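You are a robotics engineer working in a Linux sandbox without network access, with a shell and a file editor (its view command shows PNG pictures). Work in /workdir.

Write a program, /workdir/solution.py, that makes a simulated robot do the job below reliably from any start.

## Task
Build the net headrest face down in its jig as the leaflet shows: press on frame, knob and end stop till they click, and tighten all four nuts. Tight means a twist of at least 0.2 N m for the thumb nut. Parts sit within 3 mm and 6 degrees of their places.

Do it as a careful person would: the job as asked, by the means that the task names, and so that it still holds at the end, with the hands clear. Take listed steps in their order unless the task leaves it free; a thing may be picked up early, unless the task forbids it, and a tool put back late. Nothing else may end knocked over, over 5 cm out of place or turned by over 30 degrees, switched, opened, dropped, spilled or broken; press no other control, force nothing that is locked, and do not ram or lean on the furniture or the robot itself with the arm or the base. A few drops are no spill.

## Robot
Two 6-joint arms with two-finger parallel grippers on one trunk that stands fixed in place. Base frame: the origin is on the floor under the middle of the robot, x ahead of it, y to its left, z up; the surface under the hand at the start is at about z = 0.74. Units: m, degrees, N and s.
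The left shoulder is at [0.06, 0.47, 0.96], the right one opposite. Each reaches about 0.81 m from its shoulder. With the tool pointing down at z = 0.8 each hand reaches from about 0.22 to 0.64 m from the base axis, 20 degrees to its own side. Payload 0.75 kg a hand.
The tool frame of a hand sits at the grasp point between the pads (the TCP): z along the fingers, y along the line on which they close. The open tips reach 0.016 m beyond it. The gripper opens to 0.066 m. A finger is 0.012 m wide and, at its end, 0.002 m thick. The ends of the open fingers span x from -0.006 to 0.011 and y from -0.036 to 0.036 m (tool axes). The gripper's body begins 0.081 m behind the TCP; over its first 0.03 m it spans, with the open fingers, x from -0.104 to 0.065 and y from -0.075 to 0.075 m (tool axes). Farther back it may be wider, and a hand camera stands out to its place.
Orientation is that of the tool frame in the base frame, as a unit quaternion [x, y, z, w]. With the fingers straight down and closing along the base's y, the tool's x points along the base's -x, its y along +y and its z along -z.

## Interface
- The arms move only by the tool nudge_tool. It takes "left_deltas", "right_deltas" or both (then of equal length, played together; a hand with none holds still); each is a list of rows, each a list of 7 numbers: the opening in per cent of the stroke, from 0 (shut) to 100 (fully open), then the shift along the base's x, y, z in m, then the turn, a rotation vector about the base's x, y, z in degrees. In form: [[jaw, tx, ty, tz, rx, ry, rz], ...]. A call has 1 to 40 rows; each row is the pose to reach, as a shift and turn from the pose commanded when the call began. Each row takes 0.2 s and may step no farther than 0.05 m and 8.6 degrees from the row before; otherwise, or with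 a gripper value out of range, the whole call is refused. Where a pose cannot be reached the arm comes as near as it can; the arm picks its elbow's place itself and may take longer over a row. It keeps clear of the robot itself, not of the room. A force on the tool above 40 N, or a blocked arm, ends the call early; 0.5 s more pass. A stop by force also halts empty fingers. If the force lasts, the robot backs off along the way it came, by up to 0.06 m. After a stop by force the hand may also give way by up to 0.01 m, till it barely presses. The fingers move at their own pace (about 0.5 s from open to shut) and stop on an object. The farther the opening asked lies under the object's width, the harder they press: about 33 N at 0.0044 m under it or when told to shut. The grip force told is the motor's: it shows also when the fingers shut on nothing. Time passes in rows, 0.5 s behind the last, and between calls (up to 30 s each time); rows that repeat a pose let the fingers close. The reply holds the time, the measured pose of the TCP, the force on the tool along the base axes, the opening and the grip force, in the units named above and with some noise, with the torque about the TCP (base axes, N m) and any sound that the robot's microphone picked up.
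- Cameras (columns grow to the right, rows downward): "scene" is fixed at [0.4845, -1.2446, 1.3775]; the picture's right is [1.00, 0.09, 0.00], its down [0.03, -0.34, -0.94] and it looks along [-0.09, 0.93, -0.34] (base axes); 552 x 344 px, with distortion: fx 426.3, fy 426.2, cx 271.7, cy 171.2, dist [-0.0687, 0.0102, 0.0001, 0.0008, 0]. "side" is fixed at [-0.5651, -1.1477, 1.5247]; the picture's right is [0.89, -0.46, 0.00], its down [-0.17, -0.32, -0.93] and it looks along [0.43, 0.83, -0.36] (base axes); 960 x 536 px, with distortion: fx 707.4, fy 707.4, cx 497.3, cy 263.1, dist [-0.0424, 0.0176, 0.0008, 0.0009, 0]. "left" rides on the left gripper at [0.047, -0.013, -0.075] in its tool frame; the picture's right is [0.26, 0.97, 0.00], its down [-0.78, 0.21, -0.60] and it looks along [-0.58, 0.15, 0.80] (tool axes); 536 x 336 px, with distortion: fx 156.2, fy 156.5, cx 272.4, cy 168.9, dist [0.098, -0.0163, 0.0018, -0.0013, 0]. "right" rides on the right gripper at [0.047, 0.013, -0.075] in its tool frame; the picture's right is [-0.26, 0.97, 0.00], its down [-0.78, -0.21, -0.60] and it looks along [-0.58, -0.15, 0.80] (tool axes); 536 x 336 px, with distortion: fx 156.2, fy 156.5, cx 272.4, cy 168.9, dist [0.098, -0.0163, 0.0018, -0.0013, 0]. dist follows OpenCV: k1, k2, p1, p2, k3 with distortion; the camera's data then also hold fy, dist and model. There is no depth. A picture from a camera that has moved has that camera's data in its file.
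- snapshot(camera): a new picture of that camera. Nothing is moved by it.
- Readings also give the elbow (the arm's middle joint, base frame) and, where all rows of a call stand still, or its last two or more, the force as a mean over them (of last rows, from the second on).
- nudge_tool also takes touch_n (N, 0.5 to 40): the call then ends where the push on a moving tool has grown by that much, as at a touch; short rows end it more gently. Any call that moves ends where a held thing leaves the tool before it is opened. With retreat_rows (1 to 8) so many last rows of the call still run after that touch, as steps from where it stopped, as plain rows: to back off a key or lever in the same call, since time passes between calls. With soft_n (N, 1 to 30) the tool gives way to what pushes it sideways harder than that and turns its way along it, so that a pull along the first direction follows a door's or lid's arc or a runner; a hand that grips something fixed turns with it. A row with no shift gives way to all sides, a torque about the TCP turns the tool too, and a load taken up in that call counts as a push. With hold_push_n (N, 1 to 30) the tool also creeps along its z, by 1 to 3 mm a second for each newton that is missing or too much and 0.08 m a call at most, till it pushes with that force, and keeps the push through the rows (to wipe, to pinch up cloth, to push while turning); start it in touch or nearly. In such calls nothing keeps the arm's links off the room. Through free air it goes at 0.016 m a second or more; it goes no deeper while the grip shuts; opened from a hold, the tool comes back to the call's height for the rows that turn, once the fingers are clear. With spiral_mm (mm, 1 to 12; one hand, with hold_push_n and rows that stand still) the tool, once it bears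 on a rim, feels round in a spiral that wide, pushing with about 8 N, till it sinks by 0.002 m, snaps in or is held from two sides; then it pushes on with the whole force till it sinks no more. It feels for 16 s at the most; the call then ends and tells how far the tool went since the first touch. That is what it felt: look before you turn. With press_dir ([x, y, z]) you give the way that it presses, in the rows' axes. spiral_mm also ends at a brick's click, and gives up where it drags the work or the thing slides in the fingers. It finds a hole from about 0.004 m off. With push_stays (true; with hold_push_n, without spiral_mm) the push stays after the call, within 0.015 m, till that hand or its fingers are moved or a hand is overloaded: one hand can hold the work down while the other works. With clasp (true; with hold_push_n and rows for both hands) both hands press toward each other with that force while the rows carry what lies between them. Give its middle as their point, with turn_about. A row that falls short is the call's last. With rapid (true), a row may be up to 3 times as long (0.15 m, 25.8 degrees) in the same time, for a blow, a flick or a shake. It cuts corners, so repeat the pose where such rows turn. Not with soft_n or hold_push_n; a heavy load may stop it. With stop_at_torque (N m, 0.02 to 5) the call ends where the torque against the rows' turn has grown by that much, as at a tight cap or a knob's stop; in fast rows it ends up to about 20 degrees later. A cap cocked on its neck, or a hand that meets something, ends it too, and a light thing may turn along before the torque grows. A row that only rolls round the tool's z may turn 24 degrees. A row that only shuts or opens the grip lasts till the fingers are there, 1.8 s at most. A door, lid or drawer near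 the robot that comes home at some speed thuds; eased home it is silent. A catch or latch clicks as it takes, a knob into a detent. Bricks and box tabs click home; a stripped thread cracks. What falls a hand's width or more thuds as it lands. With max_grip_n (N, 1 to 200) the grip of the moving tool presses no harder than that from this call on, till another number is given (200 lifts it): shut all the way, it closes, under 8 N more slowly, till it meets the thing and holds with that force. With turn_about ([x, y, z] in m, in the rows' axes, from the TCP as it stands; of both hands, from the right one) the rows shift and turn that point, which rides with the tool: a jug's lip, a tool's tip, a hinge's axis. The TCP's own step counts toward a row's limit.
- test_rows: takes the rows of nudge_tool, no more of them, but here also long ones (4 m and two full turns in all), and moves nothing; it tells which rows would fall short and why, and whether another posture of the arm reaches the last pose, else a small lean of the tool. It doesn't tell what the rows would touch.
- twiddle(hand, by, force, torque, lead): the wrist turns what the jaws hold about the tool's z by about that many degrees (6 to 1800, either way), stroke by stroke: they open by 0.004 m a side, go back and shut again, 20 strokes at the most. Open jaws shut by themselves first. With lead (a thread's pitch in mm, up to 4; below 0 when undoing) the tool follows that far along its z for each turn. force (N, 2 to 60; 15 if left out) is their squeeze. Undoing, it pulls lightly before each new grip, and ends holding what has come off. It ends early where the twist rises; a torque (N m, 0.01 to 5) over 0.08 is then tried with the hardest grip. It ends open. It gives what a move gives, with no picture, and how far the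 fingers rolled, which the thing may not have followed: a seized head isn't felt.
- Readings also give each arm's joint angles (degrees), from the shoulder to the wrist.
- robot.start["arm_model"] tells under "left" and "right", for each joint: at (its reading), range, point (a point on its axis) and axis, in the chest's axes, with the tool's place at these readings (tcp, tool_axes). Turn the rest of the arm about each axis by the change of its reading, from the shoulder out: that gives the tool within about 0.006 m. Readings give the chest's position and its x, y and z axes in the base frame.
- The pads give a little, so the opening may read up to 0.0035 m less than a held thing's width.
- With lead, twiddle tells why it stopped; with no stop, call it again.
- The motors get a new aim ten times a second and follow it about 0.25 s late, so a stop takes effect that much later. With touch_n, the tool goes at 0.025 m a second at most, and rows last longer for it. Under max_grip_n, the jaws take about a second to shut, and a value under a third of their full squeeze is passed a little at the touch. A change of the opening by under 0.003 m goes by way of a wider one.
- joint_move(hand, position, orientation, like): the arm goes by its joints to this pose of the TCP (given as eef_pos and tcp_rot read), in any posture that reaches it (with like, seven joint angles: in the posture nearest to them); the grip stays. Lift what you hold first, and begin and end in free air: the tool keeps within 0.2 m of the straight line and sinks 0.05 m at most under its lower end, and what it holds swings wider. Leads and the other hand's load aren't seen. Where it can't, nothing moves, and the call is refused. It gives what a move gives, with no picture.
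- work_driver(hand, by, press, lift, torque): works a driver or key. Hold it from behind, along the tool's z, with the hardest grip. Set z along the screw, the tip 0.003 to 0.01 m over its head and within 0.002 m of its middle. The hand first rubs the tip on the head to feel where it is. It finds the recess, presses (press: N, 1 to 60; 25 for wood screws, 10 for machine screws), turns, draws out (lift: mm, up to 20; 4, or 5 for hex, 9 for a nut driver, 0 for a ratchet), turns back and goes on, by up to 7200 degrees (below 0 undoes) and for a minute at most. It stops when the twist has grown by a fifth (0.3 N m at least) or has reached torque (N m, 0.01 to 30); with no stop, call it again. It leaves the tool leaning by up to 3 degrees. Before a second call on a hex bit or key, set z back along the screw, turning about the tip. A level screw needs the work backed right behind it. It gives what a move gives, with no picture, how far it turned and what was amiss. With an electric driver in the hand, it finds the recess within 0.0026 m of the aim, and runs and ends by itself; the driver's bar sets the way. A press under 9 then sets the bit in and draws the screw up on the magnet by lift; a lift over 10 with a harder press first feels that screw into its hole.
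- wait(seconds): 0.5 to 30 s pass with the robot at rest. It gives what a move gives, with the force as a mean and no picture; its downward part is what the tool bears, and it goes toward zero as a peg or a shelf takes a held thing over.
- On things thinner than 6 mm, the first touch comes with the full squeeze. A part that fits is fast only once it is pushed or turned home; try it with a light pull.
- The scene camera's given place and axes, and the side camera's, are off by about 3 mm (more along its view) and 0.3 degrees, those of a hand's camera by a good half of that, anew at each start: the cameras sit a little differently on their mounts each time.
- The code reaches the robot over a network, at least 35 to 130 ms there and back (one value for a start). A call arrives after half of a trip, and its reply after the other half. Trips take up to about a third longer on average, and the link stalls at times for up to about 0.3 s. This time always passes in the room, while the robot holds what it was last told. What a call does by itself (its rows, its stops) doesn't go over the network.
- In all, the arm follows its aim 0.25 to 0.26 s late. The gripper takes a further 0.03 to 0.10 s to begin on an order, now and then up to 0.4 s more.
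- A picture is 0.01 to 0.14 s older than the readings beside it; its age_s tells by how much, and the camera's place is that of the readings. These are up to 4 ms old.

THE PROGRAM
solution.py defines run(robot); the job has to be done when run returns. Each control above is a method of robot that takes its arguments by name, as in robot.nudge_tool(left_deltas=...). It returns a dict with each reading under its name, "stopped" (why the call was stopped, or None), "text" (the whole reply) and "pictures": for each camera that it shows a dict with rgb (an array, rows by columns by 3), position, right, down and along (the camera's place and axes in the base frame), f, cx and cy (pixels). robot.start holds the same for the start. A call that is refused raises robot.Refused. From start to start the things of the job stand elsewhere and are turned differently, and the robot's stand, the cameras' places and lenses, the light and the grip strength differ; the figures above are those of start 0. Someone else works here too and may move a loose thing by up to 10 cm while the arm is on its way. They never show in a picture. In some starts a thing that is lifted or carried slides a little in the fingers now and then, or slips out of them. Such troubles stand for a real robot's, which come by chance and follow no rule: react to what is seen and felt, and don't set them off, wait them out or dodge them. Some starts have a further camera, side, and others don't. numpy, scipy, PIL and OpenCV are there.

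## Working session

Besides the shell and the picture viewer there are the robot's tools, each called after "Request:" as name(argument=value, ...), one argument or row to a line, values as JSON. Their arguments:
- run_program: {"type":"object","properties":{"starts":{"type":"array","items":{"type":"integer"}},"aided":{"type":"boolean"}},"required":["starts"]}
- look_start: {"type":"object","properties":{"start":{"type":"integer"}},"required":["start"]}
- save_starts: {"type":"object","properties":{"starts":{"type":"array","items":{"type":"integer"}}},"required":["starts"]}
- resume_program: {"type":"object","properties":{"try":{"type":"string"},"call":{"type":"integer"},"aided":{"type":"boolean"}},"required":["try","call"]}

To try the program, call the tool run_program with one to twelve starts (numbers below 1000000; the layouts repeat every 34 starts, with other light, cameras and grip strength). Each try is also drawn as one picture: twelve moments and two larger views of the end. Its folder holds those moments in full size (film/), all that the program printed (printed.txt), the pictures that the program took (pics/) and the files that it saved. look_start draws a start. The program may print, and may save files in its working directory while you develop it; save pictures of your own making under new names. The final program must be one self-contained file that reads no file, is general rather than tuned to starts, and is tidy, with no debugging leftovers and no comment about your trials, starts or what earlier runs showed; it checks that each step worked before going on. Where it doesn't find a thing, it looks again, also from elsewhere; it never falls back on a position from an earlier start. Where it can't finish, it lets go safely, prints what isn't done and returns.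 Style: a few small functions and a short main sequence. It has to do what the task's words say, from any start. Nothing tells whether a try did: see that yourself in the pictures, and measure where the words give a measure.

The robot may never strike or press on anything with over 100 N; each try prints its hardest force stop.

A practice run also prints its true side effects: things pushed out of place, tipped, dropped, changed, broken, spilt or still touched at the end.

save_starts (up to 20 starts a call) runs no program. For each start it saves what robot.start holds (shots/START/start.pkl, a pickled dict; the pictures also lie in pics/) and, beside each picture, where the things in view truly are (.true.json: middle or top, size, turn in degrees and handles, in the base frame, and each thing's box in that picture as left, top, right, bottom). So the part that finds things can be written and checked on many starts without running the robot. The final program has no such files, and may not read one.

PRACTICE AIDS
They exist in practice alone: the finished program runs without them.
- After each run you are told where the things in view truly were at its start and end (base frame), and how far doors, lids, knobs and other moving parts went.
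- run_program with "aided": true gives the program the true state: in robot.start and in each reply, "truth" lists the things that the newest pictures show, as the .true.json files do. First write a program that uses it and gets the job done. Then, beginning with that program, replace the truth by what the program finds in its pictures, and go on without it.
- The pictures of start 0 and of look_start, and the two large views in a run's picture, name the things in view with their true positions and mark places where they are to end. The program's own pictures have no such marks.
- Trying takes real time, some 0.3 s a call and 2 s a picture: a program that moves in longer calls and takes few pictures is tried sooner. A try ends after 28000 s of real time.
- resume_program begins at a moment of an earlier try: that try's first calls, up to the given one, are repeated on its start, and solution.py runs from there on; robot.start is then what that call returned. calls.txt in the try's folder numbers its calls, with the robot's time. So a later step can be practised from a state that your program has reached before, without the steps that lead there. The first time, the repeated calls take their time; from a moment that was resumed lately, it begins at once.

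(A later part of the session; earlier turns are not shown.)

Request:
run_program(
  starts=[156,157,158,159,160,161,162,163,165,167,178,179],
)

```text
start 156: the program ran to its end; ended at 2333 s after 931 calls; force stops 0; side effects: none; picture: runs/036_start156/film.png
truly, at the start (base frame, m): net panel middle [0.519, 0.274, 0.751], turned 1.0 degrees; neck cushion middle [0.526, -0.272, 0.751], turned 4.0 degrees; tilt pawl middle [0.37, -0.022, 0.747], turned -99.0 degrees; collar saddle middle [0.646, -0.188, 0.77], turned -30.0 degrees; lift pawl middle [0.348, -0.381, 0.746], turned 142.0 degrees; headrest post middle [0.533, -0.375, 0.752], turned -90.0 degrees; collar cover middle [0.398, -0.184, 0.746], turned 1.0 degrees; pivot liner middle [0.389, -0.297, 0.748], turned -67.0 degrees; pivot clamp middle [0.435, -0.077, 0.746], turned -69.0 degrees; pivot liner middle [0.31, -0.082, 0.748], turned 146.0 degrees; pivot clamp middle [0.403, 0.103, 0.746], turned -3.0 degrees; headrest frame middle [0.627, 0.446, 0.769], turned -166.0 degrees; coat knob middle [0.342, 0.202, 0.754], turned 173.0 degrees; end stop middle [0.365, 0.151, 0.747], turned -8.0 degrees; thumb nut middle [0.476, 0.128, 0.747], turned 62.0 degrees; thumb nut middle [0.383, -0.109, 0.747], turned -76.0 degrees
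truly, at the end (base frame, m): net panel middle [0.581, 0.02, 0.761], turned -90.0 degrees; neck cushion middle [0.553, 0.019, 0.763], turned 90.0 degrees; tilt pawl middle [0.559, 0.02, 0.79], turned -90.0 degrees; collar saddle middle [0.43, 0.019, 0.826], turned 90.0 degrees; lift pawl middle [0.431, 0.02, 0.81], turned -90.0 degrees; headrest post middle [0.448, 0.019, 0.813], turned -90.0 degrees; collar cover middle [0.431, 0.019, 0.839], turned 90.0 degrees; pivot liner middle [0.539, 0.06, 0.791], turned -90.0 degrees; pivot clamp middle [0.539, -0.032, 0.805], turned -88.0 degrees; pivot liner middle [0.538, -0.02, 0.791], turned 90.0 degrees; pivot clamp middle [0.539, 0.072, 0.805], turned 90.0 degrees; headrest frame middle [0.581, 0.02, 0.795], turned -90.0 degrees; coat knob middle [0.489, 0.019, 0.846], turned 112.0 degrees; end stop middle [0.36, 0.019, 0.84], turned -9.0 degrees; thumb nut middle [0.539, 0.084, 0.819], turned 25.0 degrees; thumb nut middle [0.43, -0.021, 0.852], turned 47.0 degrees

start 157: the program ran to its end; ended at 2572 s after 1041 calls; force stops 0; side effects: none; picture: runs/036_start157/film.png
truly, at the start (base frame, m): net panel middle [0.552, 0.259, 0.751], turned 1.0 degrees; neck cushion middle [0.609, -0.238, 0.751], turned 4.0 degrees; tilt pawl middle [0.378, -0.431, 0.747], turned 45.0 degrees; collar saddle middle [0.663, -0.167, 0.77], turned -16.0 degrees; lift pawl middle [0.409, -0.261, 0.746], turned -28.0 degrees; headrest post middle [0.533, -0.375, 0.752], turned -90.0 degrees; collar cover middle [0.481, -0.145, 0.746], turned 147.0 degrees; pivot liner middle [0.362, -0.353, 0.748], turned -24.0 degrees; pivot clamp middle [0.367, 0.187, 0.746], turned -87.0 degrees; pivot liner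 middle [0.301, -0.302, 0.748], turned -35.0 degrees; pivot clamp middle [0.425, 0.137, 0.746], turned -30.0 degrees; headrest frame middle [0.513, 0.462, 0.769], turned 149.0 degrees; coat knob middle [0.318, 0.298, 0.754], turned -167.0 degrees; end stop middle [0.321, -0.048, 0.747], turned 122.0 degrees; thumb nut middle [0.322, 0.064, 0.747], turned 147.0 degrees; thumb nut middle [0.392, -0.138, 0.747], turned 74.0 degrees
truly, at the end (base frame, m): net panel middle [0.58, 0.019, 0.761], turned -90.0 degrees; neck cushion middle [0.551, 0.02, 0.763], turned 90.0 degrees; tilt pawl middle [0.559, 0.019, 0.79], turned -90.0 degrees; collar saddle middle [0.43, 0.019, 0.826], turned 90.0 degrees; lift pawl middle [0.431, 0.02, 0.81], turned 91.0 degrees; headrest post middle [0.447, 0.02, 0.813], turned -91.0 degrees; collar cover middle [0.431, 0.02, 0.839], turned -90.0 degrees; pivot liner middle [0.538, -0.021, 0.791], turned 89.0 degrees; pivot clamp middle [0.537, -0.032, 0.805], turned -91.0 degrees; pivot liner middle [0.538, 0.06, 0.791], turned 90.0 degrees; pivot clamp middle [0.538, 0.073, 0.805], turned 90.0 degrees; headrest frame middle [0.58, 0.019, 0.795], turned -90.0 degrees; coat knob middle [0.488, 0.019, 0.846], turned 92.0 degrees; end stop middle [0.36, 0.021, 0.84], turned 121.0 degrees; thumb nut middle [0.539, 0.084, 0.819], turned 157.0 degrees; thumb nut middle [0.538, -0.044, 0.819], turned -66.0 degrees
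Trying again: the left arm was held up (stopped in row 8 (left hand): the held thing left the tool; the commanded pose is now the measured one)
Trying again: the right arm was held up (stopped in row 1 (right hand): the held thing left the tool; the commanded pose is now the measured one)

start 158: the program ran to its end; ended at 2473 s after 958 calls; force stops 0; side effects: none; picture: runs/036_start158/film.png
truly, at the start (base frame, m): net panel middle [0.512, 0.263, 0.751], turned 0.0 degrees; neck cushion middle [0.59, -0.276, 0.751], turned 0.0 degrees; tilt pawl middle [0.354, -0.153, 0.747], turned 37.0 degrees; collar saddle middle [0.59, -0.184, 0.77], turned -140.0 degrees; lift pawl middle [0.372, -0.339, 0.746], turned -150.0 degrees; headrest post middle [0.533, -0.375, 0.752], turned -90.0 degrees; collar cover middle [0.417, -0.225, 0.746], turned 17.0 degrees; pivot liner middle [0.347, 0.092, 0.748], turned -166.0 degrees; pivot clamp middle [0.355, 0.364, 0.746], turned -127.0 degrees; pivot liner middle [0.404, -0.135, 0.748], turned -54.0 degrees; pivot clamp middle [0.456, 0.118, 0.746], turned 57.0 degrees; headrest frame middle [0.588, 0.462, 0.769], turned 160.0 degrees; coat knob middle [0.326, 0.22, 0.754], turned -95.0 degrees; end stop middle [0.343, -0.1, 0.747], turned -18.0 degrees; thumb nut middle [0.328, 0.155, 0.747], turned 1.0 degrees; thumb nut middle [0.327, -0.005, 0.747], turned 0.0 degrees
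truly, at the end (base frame, m): net panel middle [0.58, 0.019, 0.761], turned -90.0 degrees; neck cushion middle [0.552, 0.02, 0.763], turned 89.0 degrees; tilt pawl middle [0.559, 0.02, 0.79], turned 89.0 degrees; collar saddle middle [0.43, 0.02, 0.826], turned -91.0 degrees; lift pawl middle [0.431, 0.02, 0.81], turned -91.0 degrees; headrest post middle [0.447, 0.02, 0.813], turned -91.0 degrees; collar cover middle [0.43, 0.02, 0.839], turned -91.0 degrees; pivot liner middle [0.538, 0.06, 0.791], turned -91.0 degrees; pivot clamp middle [0.537, -0.032, 0.805], turned -91.0 degrees; pivot liner middle [0.537, -0.02, 0.791], turned 89.0 degrees; pivot clamp middle [0.539, 0.072, 0.805], turned 89.0 degrees; headrest frame middle [0.58, 0.019, 0.795], turned -91.0 degrees; coat knob middle [0.488, 0.019, 0.846], turned -156.0 degrees; end stop middle [0.36, 0.022, 0.84], turned -18.0 degrees; thumb nut middle [0.539, 0.084, 0.819], turned 105.0 degrees; thumb nut middle [0.537, -0.044, 0.819], turned 21.0 degrees

start 159: the program ran to its end; ended at 3234 s after 1209 calls; force stops 0; side effects: none; picture: runs/036_start159/film.png
truly, at the start (base frame, m): net panel middle [0.529, 0.285, 0.751], turned 0.0 degrees; neck cushion middle [0.556, -0.28, 0.751], turned -4.0 degrees; tilt pawl middle [0.358, -0.013, 0.747], turned -96.0 degrees; collar saddle middle [0.613, -0.194, 0.77], turned -143.0 degrees; lift pawl middle [0.43, -0.149, 0.746], turned 179.0 degrees; headrest post middle [0.533, -0.375, 0.752], turned -90.0 degrees; collar cover middle [0.592, -0.491, 0.746], turned 156.0 degrees; pivot liner middle [0.489, -0.167, 0.748], turned -101.0 degrees; pivot clamp middle [0.346, 0.216, 0.746], turned 65.0 degrees; pivot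 liner middle [0.428, -0.262, 0.748], turned -116.0 degrees; pivot clamp middle [0.346, 0.075, 0.746], turned 152.0 degrees; headrest frame middle [0.514, 0.443, 0.769], turned -9.0 degrees; coat knob middle [0.48, 0.158, 0.754], turned 98.0 degrees; end stop middle [0.374, -0.093, 0.747], turned 35.0 degrees; thumb nut middle [0.347, 0.148, 0.747], turned -120.0 degrees; thumb nut middle [0.32, -0.176, 0.747], turned -105.0 degrees
truly, at the end (base frame, m): net panel middle [0.581, 0.019, 0.761], turned -90.0 degrees; neck cushion middle [0.552, 0.02, 0.763], turned -90.0 degrees; tilt pawl middle [0.559, 0.019, 0.79], turned -91.0 degrees; collar saddle middle [0.43, 0.019, 0.826], turned -90.0 degrees; lift pawl middle [0.43, 0.019, 0.81], turned 90.0 degrees; headrest post middle [0.448, 0.02, 0.813], turned -90.0 degrees; collar cover middle [0.431, 0.019, 0.839], turned -90.0 degrees; pivot liner middle [0.539, 0.06, 0.791], turned 90.0 degrees; pivot clamp middle [0.538, -0.033, 0.805], turned -90.0 degrees; pivot liner middle [0.539, -0.021, 0.791], turned 90.0 degrees; pivot clamp middle [0.539, 0.072, 0.805], turned 89.0 degrees; headrest frame middle [0.581, 0.019, 0.795], turned -90.0 degrees; coat knob middle [0.489, 0.019, 0.846], turned -86.0 degrees; end stop middle [0.361, 0.02, 0.84], turned 35.0 degrees; thumb nut middle [0.539, 0.083, 0.819], turned -37.0 degrees; thumb nut middle [0.539, -0.045, 0.819], turned 109.0 degrees
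Trying again: the net panel isn't where it was
Trying again: the cushion has slid too far in the fingers

start 160: the program ran to its end; ended at 2328 s after 899 calls; force stops 0; side effects: none; picture: runs/036_start160/film.png
truly, at the start (base frame, m): net panel middle [0.473, 0.312, 0.751], turned -5.0 degrees; neck cushion middle [0.456, -0.223, 0.751], turned 6.0 degrees; tilt pawl middle [0.228, -0.16, 0.747], turned 60.0 degrees; collar saddle middle [0.544, -0.141, 0.771], turned -12.0 degrees; lift pawl middle [0.392, -0.441, 0.746], turned 78.0 degrees; headrest post middle [0.433, -0.325, 0.752], turned -90.0 degrees; collar cover middle [0.338, -0.14, 0.746], turned -164.0 degrees; pivot liner middle [0.24, -0.227, 0.748], turned 32.0 degrees; pivot clamp middle [0.593, 0.072, 0.746], turned -70.0 degrees; pivot liner middle [0.3, -0.024, 0.748], turned 10.0 degrees; pivot clamp middle [0.249, 0.075, 0.746], turned 57.0 degrees; headrest frame middle [0.49, 0.52, 0.769], turned 13.0 degrees; coat knob middle [0.259, 0.369, 0.754], turned 28.0 degrees; end stop middle [0.253, -0.334, 0.747], turned -131.0 degrees; thumb nut middle [0.32, 0.206, 0.747], turned 62.0 degrees; thumb nut middle [0.276, -0.071, 0.747], turned 76.0 degrees
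truly, at the end (base frame, m): net panel middle [0.481, 0.07, 0.761], turned -90.0 degrees; neck cushion middle [0.451, 0.071, 0.763], turned 90.0 degrees; tilt pawl middle [0.459, 0.071, 0.79], turned 89.0 degrees; collar saddle middle [0.33, 0.07, 0.826], turned 90.0 degrees; lift pawl middle [0.331, 0.07, 0.81], turned -91.0 degrees; headrest post middle [0.348, 0.07, 0.813], turned -90.0 degrees; collar cover middle [0.331, 0.069, 0.839], turned -90.0 degrees; pivot liner middle [0.438, 0.031, 0.791], turned -91.0 degrees; pivot clamp middle [0.439, 0.124, 0.805], turned 89.0 degrees; pivot liner middle [0.439, 0.111, 0.791], turned 90.0 degrees; pivot clamp middle [0.439, 0.019, 0.805], turned -91.0 degrees; headrest frame middle [0.481, 0.07, 0.795], turned -90.0 degrees; coat knob middle [0.389, 0.07, 0.846], turned -171.0 degrees; end stop middle [0.261, 0.071, 0.84], turned 89.0 degrees; thumb nut middle [0.439, 0.134, 0.819], turned 21.0 degrees; thumb nut middle [0.33, 0.03, 0.852], turned -143.0 degrees
Trying again: the clamp doesn't sit right

start 161: the program ran to its end; ended at 2183 s after 824 calls; force stops 0; side effects: none; picture: runs/036_start161/film.png
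truly, at the start (base frame, m): net panel middle [0.482, 0.225, 0.751], turned -1.0 degrees; neck cushion middle [0.549, -0.317, 0.751], turned 12.0 degrees; tilt pawl middle [0.255, -0.374, 0.747], turned 120.0 degrees; collar saddle middle [0.606, -0.224, 0.771], turned 26.0 degrees; lift pawl middle [0.322, -0.355, 0.746], turned 163.0 degrees; headrest post middle [0.483, -0.425, 0.752], turned -90.0 degrees; collar cover middle [0.363, -0.21, 0.746], turned -86.0 degrees; pivot liner middle [0.343, -0.468, 0.748], turned -66.0 degrees; pivot clamp middle [0.341, 0.05, 0.746], turned -149.0 degrees; pivot liner middle [0.315, -0.075, 0.748], turned 171.0 degrees; pivot clamp middle [0.277, 0.032, 0.746], turned -78.0 degrees; headrest frame middle [0.518, 0.385, 0.769], turned 6.0 degrees; coat knob middle [0.341, 0.117, 0.754], turned -12.0 degrees; end stop middle [0.266, -0.191, 0.747], turned -30.0 degrees; thumb nut middle [0.333, 0.388, 0.747], turned 128.0 degrees; thumb nut middle [0.26, -0.255, 0.747], turned 66.0 degrees
truly, at the end (base frame, m): net panel middle [0.53, -0.03, 0.761], turned -90.0 degrees; neck cushion middle [0.502, -0.031, 0.763], turned 90.0 degrees; tilt pawl middle [0.508, -0.031, 0.79], turned -90.0 degrees; collar saddle middle [0.38, -0.031, 0.826], turned 89.0 degrees; lift pawl middle [0.38, -0.031, 0.81], turned -91.0 degrees; headrest post middle [0.397, -0.03, 0.813], turned -90.0 degrees; collar cover middle [0.381, -0.031, 0.839], turned 89.0 degrees; pivot liner middle [0.488, 0.009, 0.791], turned 90.0 degrees; pivot clamp middle [0.488, 0.022, 0.805], turned 89.0 degrees; pivot liner middle [0.488, -0.071, 0.791], turned 90.0 degrees; pivot clamp middle [0.488, -0.083, 0.805], turned -90.0 degrees; headrest frame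 middle [0.53, -0.03, 0.795], turned -90.0 degrees; coat knob middle [0.438, -0.031, 0.846], turned -71.0 degrees; end stop middle [0.31, -0.03, 0.84], turned -151.0 degrees; thumb nut middle [0.488, 0.034, 0.819], turned -160.0 degrees; thumb nut middle [0.488, -0.094, 0.819], turned -178.0 degrees

start 162: the program ran to its end; ended at 2223 s after 866 calls; force stops 0; side effects: none; picture: runs/036_start162/film.png
truly, at the start (base frame, m): net panel middle [0.481, 0.257, 0.751], turned 0.0 degrees; neck cushion middle [0.51, -0.28, 0.751], turned 0.0 degrees; tilt pawl middle [0.358, -0.094, 0.747], turned 50.0 degrees; collar saddle middle [0.538, -0.196, 0.77], turned -27.0 degrees; lift pawl middle [0.257, -0.214, 0.746], turned 11.0 degrees; headrest post middle [0.433, -0.375, 0.752], turned -90.0 degrees; collar cover middle [0.394, -0.187, 0.746], turned 16.0 degrees; pivot liner middle [0.359, 0.168, 0.748], turned -61.0 degrees; pivot clamp middle [0.301, 0.162, 0.746], turned 23.0 degrees; pivot liner middle [0.243, 0.026, 0.748], turned 14.0 degrees; pivot clamp middle [0.606, 0.013, 0.746], turned -69.0 degrees; headrest frame middle [0.441, 0.48, 0.769], turned 37.0 degrees; coat knob middle [0.278, 0.245, 0.754], turned -97.0 degrees; end stop middle [0.276, 0.078, 0.747], turned -58.0 degrees; thumb nut middle [0.268, 0.296, 0.747], turned -163.0 degrees; thumb nut middle [0.257, -0.097, 0.747], turned -76.0 degrees
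truly, at the end (base frame, m): net panel middle [0.48, 0.021, 0.761], turned -90.0 degrees; neck cushion middle [0.453, 0.02, 0.763], turned 89.0 degrees; tilt pawl middle [0.459, 0.021, 0.79], turned -90.0 degrees; collar saddle middle [0.33, 0.019, 0.826], turned 90.0 degrees; lift pawl middle [0.33, 0.019, 0.81], turned -90.0 degrees; headrest post middle [0.347, 0.019, 0.813], turned -90.0 degrees; collar cover middle [0.33, 0.02, 0.839], turned 89.0 degrees; pivot liner middle [0.438, -0.019, 0.791], turned 90.0 degrees; pivot clamp middle [0.438, 0.074, 0.805], turned 88.0 degrees; pivot liner middle [0.438, 0.061, 0.791], turned 90.0 degrees; pivot clamp middle [0.438, -0.032, 0.805], turned -90.0 degrees; headrest frame middle [0.48, 0.021, 0.795], turned -91.0 degrees; coat knob middle [0.388, 0.019, 0.846], turned 165.0 degrees; end stop middle [0.26, 0.019, 0.84], turned -58.0 degrees; thumb nut middle [0.439, 0.085, 0.819], turned -145.0 degrees; thumb nut middle [0.438, -0.043, 0.819], turned 61.0 degrees

start 163: the program ran to its end; ended at 1290 s after 542 calls; force stops 0; side effects: none; picture: runs/036_start163/film.png
truly, at the start (base frame, m): net panel middle [0.533, 0.165, 0.751], turned 0.0 degrees; neck cushion middle [0.611, -0.357, 0.751], turned 7.0 degrees; tilt pawl middle [0.452, -0.329, 0.747], turned 102.0 degrees; collar saddle middle [0.545, -0.285, 0.771], turned 10.0 degrees; lift pawl middle [0.37, -0.311, 0.746], turned -72.0 degrees; headrest post middle [0.533, -0.475, 0.752], turned -90.0 degrees; collar cover middle [0.396, -0.207, 0.746], turned -115.0 degrees; pivot liner middle [0.314, -0.387, 0.748], turned 167.0 degrees; pivot clamp middle [0.344, -0.02, 0.746], turned 125.0 degrees; pivot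 liner middle [0.657, -0.259, 0.748], turned 24.0 degrees; pivot clamp middle [0.442, 0.059, 0.746], turned -158.0 degrees; headrest frame middle [0.457, 0.38, 0.769], turned -97.0 degrees; coat knob middle [0.335, 0.357, 0.754], turned -95.0 degrees; end stop middle [0.443, -0.564, 0.747], turned 94.0 degrees; thumb nut middle [0.354, 0.153, 0.747], turned -135.0 degrees; thumb nut middle [0.402, 0.002, 0.747], turned -100.0 degrees
truly, at the end (base frame, m): net panel middle [0.58, -0.079, 0.761], turned -90.0 degrees; neck cushion middle [0.553, -0.078, 0.763], turned 90.0 degrees; tilt pawl middle [0.559, -0.079, 0.79], turned -90.0 degrees; collar saddle middle [0.43, -0.079, 0.826], turned 90.0 degrees; lift pawl middle [0.431, -0.079, 0.81], turned 89.0 degrees; headrest post middle [0.624, -0.519, 0.752], turned -41.0 degrees; collar cover middle [0.396, -0.207, 0.746], turned -115.0 degrees; pivot liner middle [0.539, -0.12, 0.791], turned 90.0 degrees; pivot clamp middle [0.344, -0.02, 0.746], turned 125.0 degrees; pivot liner middle [0.538, -0.039, 0.791], turned 89.0 degrees; pivot clamp middle [0.467, -0.414, 0.747], turned 88.0 degrees; headrest frame middle [0.58, -0.079, 0.795], turned -90.0 degrees; coat knob middle [0.335, 0.357, 0.754], turned -95.0 degrees; end stop middle [0.409, -0.376, 0.747], turned 114.0 degrees; thumb nut middle [0.578, -0.364, 0.747], turned 119.0 degrees; thumb nut middle [0.402, 0.002, 0.747], turned -100.0 degrees
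Trying again: the right arm was held up (stopped in row 10 (right hand): the held thing left the tool; the commanded pose is now the measured one)
Trying again: no hand gets a grip on the post
Trying again: no hand gets a grip on the post
Trying again: no hand gets a grip on the post
Trying again: no hand gets a grip on the post
Trying again: no hand gets a grip on the post
Trying again: no hand gets a grip on the post
Trying again: no hand gets a grip on the post
Trying again: no hand gets a grip on the post
Trying again: no hand gets a grip on the post
Trying again: no hand gets a grip on the post
Trying again: no hand gets a grip on the post
Not fitted: post, clamp, clamp, cover, thumb nut, thumb nut, thumb nut, thumb nut, knob, end stop

start 165: the program ran to its end; ended at 2557 s after 1008 calls; force stops 0; side effects: none; picture: runs/036_start165/film.png
truly, at the start (base frame, m): net panel middle [0.484, 0.255, 0.751], turned -3.0 degrees; neck cushion middle [0.627, -0.27, 0.751], turned -11.0 degrees; tilt pawl middle [0.395, -0.423, 0.747], turned 178.0 degrees; collar saddle middle [0.586, -0.171, 0.77], turned 3.0 degrees; lift pawl middle [0.458, -0.275, 0.746], turned -93.0 degrees; headrest post middle [0.533, -0.375, 0.752], turned -90.0 degrees; collar cover middle [0.426, -0.197, 0.746], turned -4.0 degrees; pivot liner middle [0.379, -0.275, 0.748], turned 41.0 degrees; pivot clamp middle [0.428, -0.102, 0.746], turned 60.0 degrees; pivot liner middle [0.359, 0.065, 0.748], turned 20.0 degrees; pivot clamp middle [0.303, 0.013, 0.746], turned 1.0 degrees; headrest frame middle [0.465, 0.482, 0.769], turned 25.0 degrees; coat knob middle [0.427, 0.098, 0.754], turned 11.0 degrees; end stop middle [0.388, -0.337, 0.747],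 turned -40.0 degrees; thumb nut middle [0.344, -0.08, 0.747], turned 131.0 degrees; thumb nut middle [0.433, 0.156, 0.747], turned -86.0 degrees
truly, at the end (base frame, m): net panel middle [0.58, 0.02, 0.761], turned -91.0 degrees; neck cushion middle [0.553, 0.021, 0.763], turned 90.0 degrees; collar saddle middle [0.43, 0.02, 0.826], turned 89.0 degrees; lift pawl middle [0.43, 0.019, 0.81], turned 89.0 degrees; headrest post middle [0.448, 0.02, 0.813], turned -91.0 degrees; collar cover middle [0.431, 0.02, 0.839], turned 89.0 degrees; pivot liner middle [0.539, 0.061, 0.791], turned 89.0 degrees; pivot clamp middle [0.538, -0.032, 0.805], turned -91.0 degrees; pivot liner middle [0.538, -0.019, 0.791], turned 89.0 degrees; pivot clamp middle [0.539, 0.073, 0.805], turned 89.0 degrees; headrest frame middle [0.58, 0.02, 0.795], turned -91.0 degrees; coat knob middle [0.489, 0.019, 0.846], turned 31.0 degrees; end stop middle [0.361, 0.022, 0.84], turned -41.0 degrees; thumb nut middle [0.431, 0.06, 0.852], turned 47.0 degrees; thumb nut middle [0.43, -0.02, 0.852], turned -42.0 degrees; thumb nut middle [0.539, 0.085, 0.819], turned 113.0 degrees
Trying again: the thumb nut isn't where it was

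start 167: the program ran to its end; ended at 5883 s after 1920 calls; force stops 0; side effects: none; picture: runs/036_start167/film.png
truly, at the start (base frame, m): net panel middle [0.518, 0.052, 0.751], turned -1.0 degrees; neck cushion middle [0.709, -0.482, 0.751], turned -177.0 degrees; tilt pawl middle [0.533, -0.492, 0.747], turned 31.0 degrees; collar saddle middle [0.595, -0.385, 0.771], turned -10.0 degrees; lift pawl middle [0.343, -0.403, 0.746], turned -78.0 degrees; headrest post middle [0.533, -0.575, 0.752], turned -90.0 degrees; collar cover middle [0.456, -0.388, 0.746], turned 10.0 degrees; pivot liner middle [0.353, -0.032, 0.748], turned -165.0 degrees; pivot clamp middle [0.42, -0.065, 0.746], turned -128.0 degrees; pivot liner middle [0.594, -0.444, 0.748], turned -178.0 degrees; pivot clamp middle [0.337, -0.339, 0.746], turned 51.0 degrees; headrest frame middle [0.524, 0.222, 0.769], turned 5.0 degrees; coat knob middle [0.325, 0.059, 0.754], turned 127.0 degrees; end stop middle [0.428, -0.282, 0.747], turned -45.0 degrees; thumb nut middle [0.37, -0.175, 0.747], turned 56.0 degrees; thumb nut middle [0.399, -0.682, 0.747], turned 171.0 degrees
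truly, at the end (base frame, m): net panel middle [0.581, -0.179, 0.761], turned -90.0 degrees; neck cushion middle [0.554, -0.179, 0.763], turned -90.0 degrees; collar saddle middle [0.499, -0.19, 0.823], turned 21.0 degrees; lift pawl middle [0.343, -0.403, 0.746], turned -78.0 degrees; headrest post middle [0.533, -0.575, 0.752], turned -90.0 degrees; collar cover middle [0.467, -0.337, 0.746], turned -22.0 degrees; pivot liner middle [0.539, -0.139, 0.791], turned -90.0 degrees; pivot clamp middle [0.467, -0.472, 0.747], turned 65.0 degrees; pivot clamp middle [0.337, -0.339, 0.746], turned 51.0 degrees; headrest frame middle [0.581, -0.179, 0.795], turned -90.0 degrees; coat knob middle [0.325, 0.059, 0.754], turned 127.0 degrees; end stop middle [0.428, -0.282, 0.747], turned -45.0 degrees; thumb nut middle [0.37, -0.175, 0.747], turned 56.0 degrees; thumb nut middle [0.399, -0.682, 0.747], turned 171.0 degrees; thumb nut middle [0.335, 0.157, 0.747], turned 28.0 degrees; thumb nut middle [0.338, -0.239, 0.747], turned 56.0 degrees
Trying again: the right arm was held up (stopped in row 2 (right hand): the held thing left the tool; the commanded pose is now the measured one)
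Trying again: the liner doesn't go into its place
Trying again: the right arm was held up (stopped in row 20 (right hand): the held thing left the tool; the commanded pose is now the measured one)
Trying again: the saddle isn't to be seen
Trying again: the saddle isn't to be seen
Trying again: the saddle isn't to be seen
Trying again: the saddle isn't to be seen
Trying again: the saddle isn't to be seen
Trying again: the saddle isn't to be seen
Trying again: the saddle isn't to be seen
Trying again: the saddle isn't to be seen
Trying again: the saddle isn't to be seen
Trying again: the saddle isn't to be seen
Trying again: the saddle isn't to be seen
Not fitted: saddle, lift pawl, post, clamp, clamp, cover, thumb nut, thumb nut, thumb nut, thumb nut, knob, end stop

start 178: the program ran to its end; ended at 2461 s after 994 calls; force stops 0; side effects: none; picture: runs/036_start178/film.png
truly, at the start (base frame, m): net panel middle [0.491, 0.261, 0.751], turned -3.0 degrees; neck cushion middle [0.639, -0.269, 0.751], turned -168.0 degrees; tilt pawl middle [0.518, -0.284, 0.747], turned -166.0 degrees; collar saddle middle [0.575, -0.172, 0.771], turned -3.0 degrees; lift pawl middle [0.428, -0.272, 0.746], turned 61.0 degrees; headrest post middle [0.533, -0.375, 0.752], turned -90.0 degrees; collar cover middle [0.418, -0.176, 0.746], turned 19.0 degrees; pivot liner middle [0.37, -0.035, 0.748], turned -93.0 degrees; pivot clamp middle [0.441, -0.095, 0.746], turned 72.0 degrees; pivot liner middle [0.459, 0.152, 0.748], turned -77.0 degrees; pivot clamp middle [0.39, 0.143, 0.746], turned -19.0 degrees; headrest frame middle [0.568, 0.438, 0.769], turned 10.0 degrees; coat knob middle [0.37, 0.07, 0.754], turned -76.0 degrees; end stop middle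 [0.391, -0.421, 0.747], turned 164.0 degrees; thumb nut middle [0.319, 0.164, 0.747], turned -175.0 degrees; thumb nut middle [0.316, -0.127, 0.747], turned -154.0 degrees
truly, at the end (base frame, m): net panel middle [0.581, 0.019, 0.761], turned -90.0 degrees; neck cushion middle [0.553, 0.02, 0.763], turned -90.0 degrees; tilt pawl middle [0.559, 0.02, 0.79], turned -91.0 degrees; collar saddle middle [0.43, 0.019, 0.826], turned 90.0 degrees; lift pawl middle [0.431, 0.02, 0.81], turned 90.0 degrees; headrest post middle [0.448, 0.019, 0.813], turned -90.0 degrees; collar cover middle [0.43, 0.02, 0.839], turned 90.0 degrees; pivot liner middle [0.538, -0.021, 0.791], turned -90.0 degrees; pivot clamp middle [0.538, -0.033, 0.805], turned -89.0 degrees; pivot liner middle [0.538, 0.059, 0.791], turned -90.0 degrees; pivot clamp middle [0.539, 0.072, 0.805], turned 90.0 degrees; headrest frame middle [0.581, 0.019, 0.795], turned -90.0 degrees; coat knob middle [0.488, 0.019, 0.846], turned -97.0 degrees; end stop middle [0.36, 0.019, 0.84], turned 103.0 degrees; thumb nut middle [0.43, -0.021, 0.852], turned -140.0 degrees; thumb nut middle [0.538, -0.045, 0.819], turned 63.0 degrees
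Trying again: the liner isn't where it was
Trying again: the right arm was held up (stopped in row 11 (right hand): the held thing left the tool; the commanded pose is now the measured one)

start 179: the program ran to its end; ended at 6576 s after 2221 calls; force stops 0; side effects: none; picture: runs/036_start179/film.png
truly, at the start (base frame, m): net panel middle [0.483, 0.307, 0.751], turned 0.0 degrees; neck cushion middle [0.565, -0.243, 0.751], turned 1.0 degrees; tilt pawl middle [0.373, -0.389, 0.747], turned 177.0 degrees; collar saddle middle [0.665, -0.115, 0.771], turned 13.0 degrees; lift pawl middle [0.552, -0.171, 0.746], turned -87.0 degrees; headrest post middle [0.533, -0.325, 0.752], turned -90.0 degrees; collar cover middle [0.429, -0.155, 0.746], turned -8.0 degrees; pivot liner middle [0.36, -0.33, 0.748], turned -146.0 degrees; pivot clamp middle [0.363, 0.021, 0.746], turned -94.0 degrees; pivot liner middle [0.433, 0.187, 0.748], turned 69.0 degrees; pivot clamp middle [0.43, -0.025, 0.746], turned -105.0 degrees; headrest frame middle [0.485, 0.548, 0.769], turned -5.0 degrees; coat knob middle [0.497, 0.441, 0.754], turned 96.0 degrees; end stop middle [0.363, -0.226, 0.747], turned 35.0 degrees; thumb nut middle [0.316, 0.111, 0.747], turned -164.0 degrees; thumb nut middle [0.369, -0.061, 0.747], turned -25.0 degrees
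truly, at the end (base frame, m): net panel middle [0.581, 0.07, 0.761], turned -90.0 degrees; neck cushion middle [0.553, 0.071, 0.763], turned 91.0 degrees; collar saddle middle [0.43, 0.069, 0.826], turned 90.0 degrees; lift pawl middle [0.43, 0.07, 0.81], turned -90.0 degrees; headrest post middle [0.448, 0.069, 0.813], turned -90.0 degrees; collar cover middle [0.431, 0.069, 0.839], turned 90.0 degrees; pivot liner middle [0.538, 0.11, 0.791], turned -90.0 degrees; pivot clamp middle [0.539, 0.123, 0.805], turned 89.0 degrees; pivot liner middle [0.538, 0.029, 0.791], turned 90.0 degrees; pivot clamp middle [0.539, 0.018, 0.805], turned -90.0 degrees; headrest frame middle [0.581, 0.07, 0.795], turned -90.0 degrees; coat knob middle [0.488, 0.069, 0.846], turned 56.0 degrees; end stop middle [0.36, 0.07, 0.84], turned -26.0 degrees; thumb nut middle [0.539, 0.006, 0.819], turned -145.0 degrees; thumb nut middle [0.43, 0.029, 0.852], turned -149.0 degrees; thumb nut middle [0.431, 0.109, 0.852], turned 130.0 degrees
Trying again: the liner isn't where it was
Trying again: the liner isn't to be seen
Trying again: the liner isn't to be seen
Trying again: the liner isn't to be seen
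Trying again: the liner isn't to be seen
Trying again: the liner isn't where it was
Trying again: the liner isn't to be seen
Trying again: the left arm was held up (stopped in row 7 (left hand): the held thing left the tool; the commanded pose is now the measured one)
```

```bash
cd /workdir/dev; ls ../runs/036_start163 ../runs/036_start163/film; for s in 163 167 179; do ls ../runs/036_start$s/pics | wc -l; ls ../runs/036_start$s/pics | tail -3; grep -n "left the tool" ../runs/036_start$s/calls.txt | cut -c1-160; done; tail -5 ../runs/036_start163/calls.txt | cut -c1-200
```

```text
../runs/036_start163:
calls.txt
film
film.png
pics
printed.txt
solution.py

../runs/036_start163/film:
00_0s.png
01_51s.png
02_85s.png
03_131s.png
04_197s.png
05_279s.png
06_414s.png
07_517s.png
08_717s.png
09_992s.png
10_1107s.png
11_1290s.png
412
588_right.png
590_right.json
590_right.png
1648
997_left.png
999_left.json
999_left.png
1594
995_left.png
998_right.json
998_right.png
538 1249.0 s snapshot
539 1251.0 s nudge_tool
540 1252.3 s nudge_tool
541 1254.5 s nudge_tool
542 1289.6 s nudge_tool
```

View /workdir/runs/036_start167/film.png

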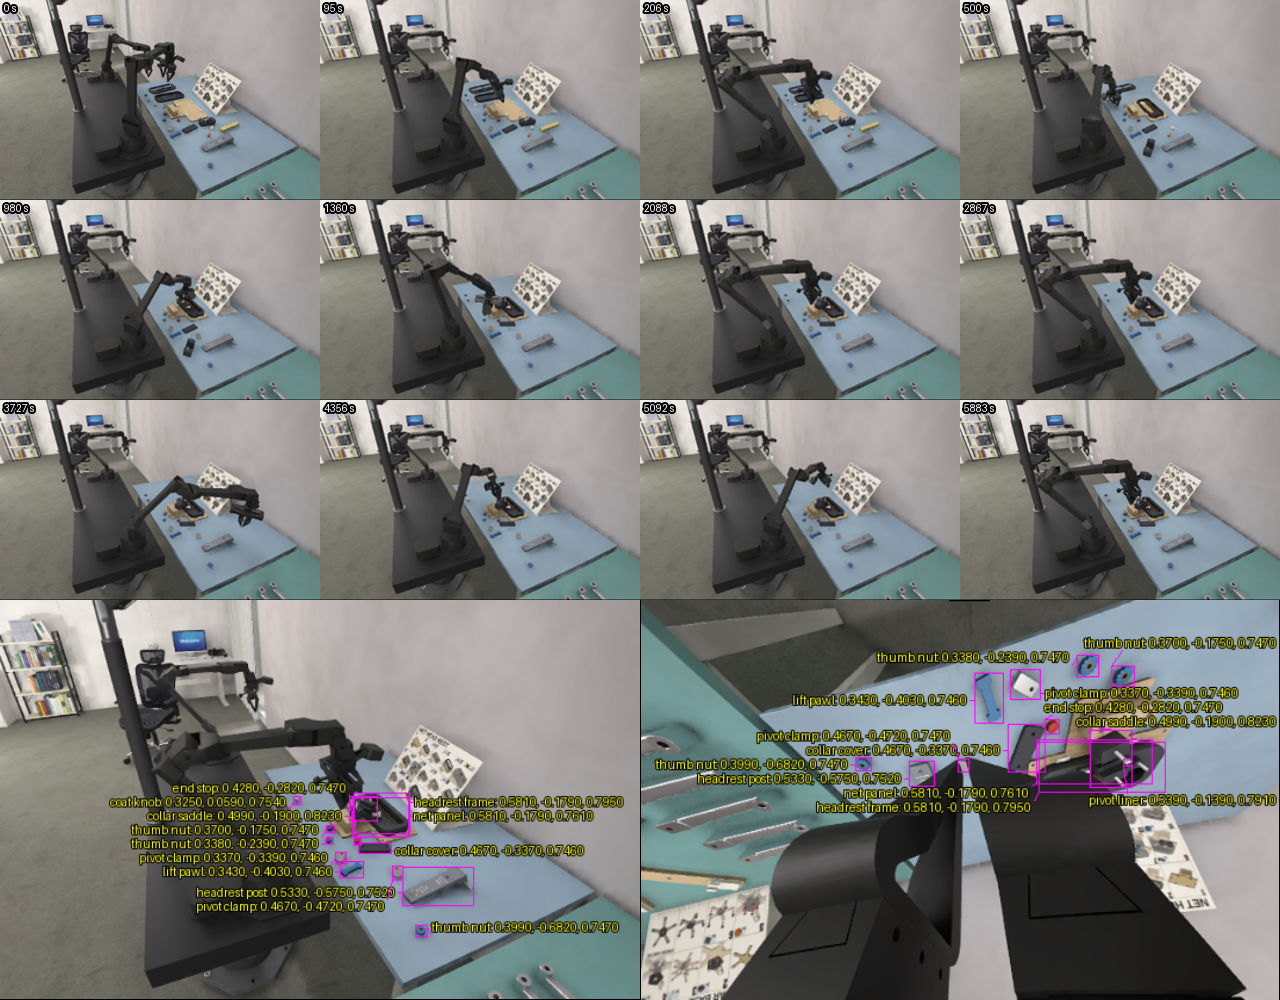

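View /workdir/runs/036_start163/film.png

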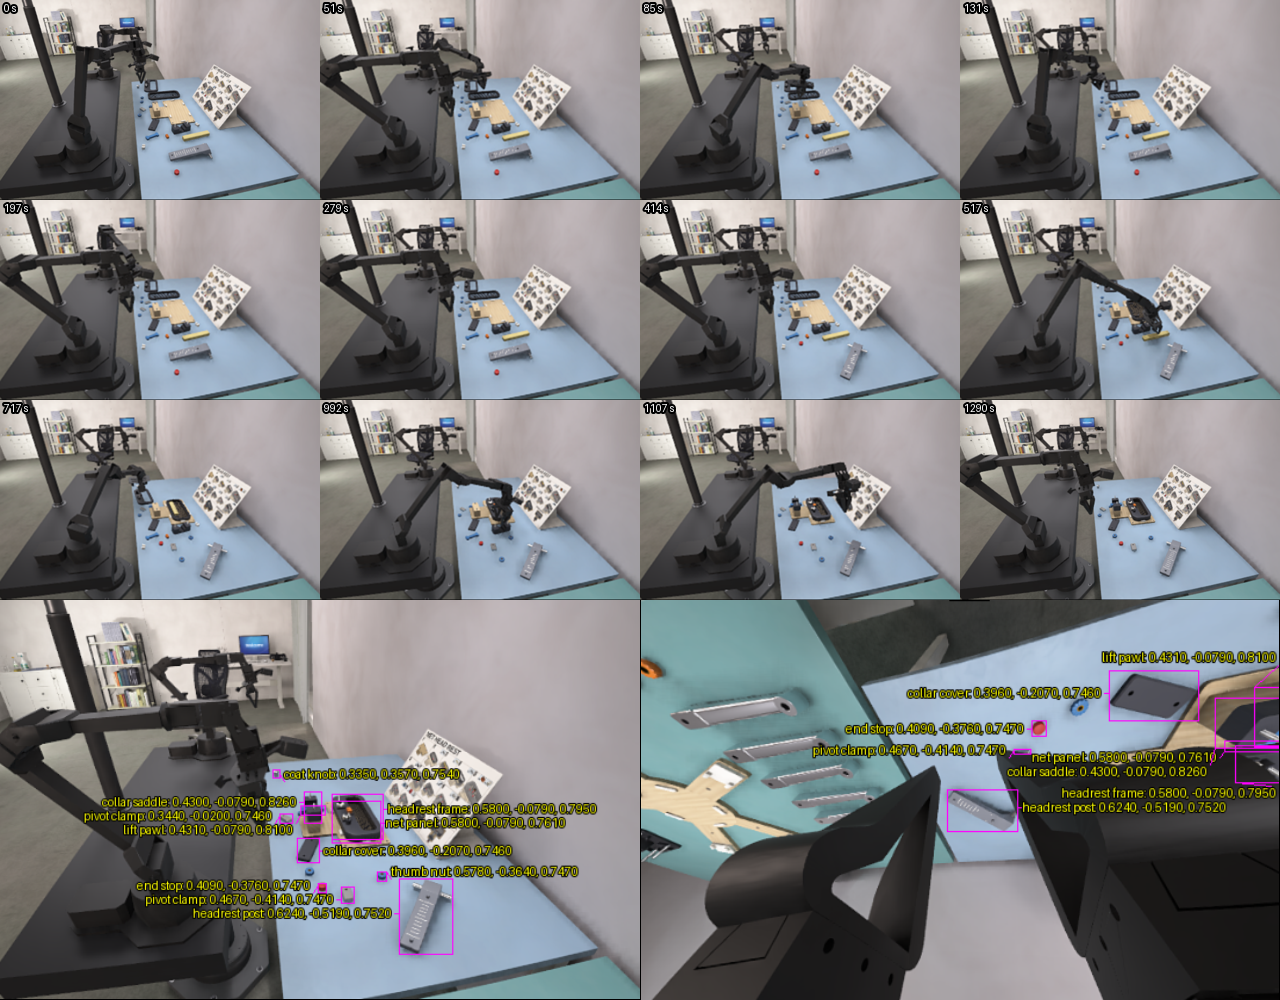

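```bash
cd /workdir/dev; wc -l src/*.py; cat src/j_main.py
```

```text
   229 src/a_geometry.py
   219 src/b_parts.py
   154 src/c_vision.py
   132 src/d_kinematics.py
   143 src/e_arm.py
   361 src/f_plan.py
   104 src/g_cell.py
   416 src/h_survey.py
   267 src/i_build.py
    28 src/j_main.py
  2053 total
# ---------------------------------------------------------------- the job

def persist(cell, job, *what):
    """Does a job, and begins it afresh, a few times over, where it goes wrong."""
    cell.visited.clear()
    for _ in range(12):
        try:
            return job(cell, *what)
        except (Trouble, ValueError) as trouble:
            print(f"Trying again: {trouble}")
            recover(cell)
    raise Trouble("a step keeps going wrong")


def run(robot):
    cell, to_do = Cell(robot), list(SEATS)
    try:
        persist(cell, find_jig)
        for arm in cell.arms.values():
            persist(cell, calibrate, arm)
        while to_do:
            persist(cell, fit_part, to_do[0])
            to_do.pop(0)
    except Trouble:
        print("Not fitted:", ", ".join(seat.kind.name for seat in to_do))
    for arm in cell.arms.values():
        with contextlib.suppress(Trouble):
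            persist(cell, Cell.park, arm)
```

```bash
cd /workdir/dev; ls src; ls /workdir; ls /workdir/runs 2>/dev/null | tail -3
```

```text
a_geometry.py
b_parts.py
c_vision.py
d_kinematics.py
e_arm.py
f_plan.py
g_cell.py
h_survey.py
i_build.py
j_main.py
__pycache__
dev
pics
runs
shots
solution.py
start0
036_start167
036_start178
036_start179
```

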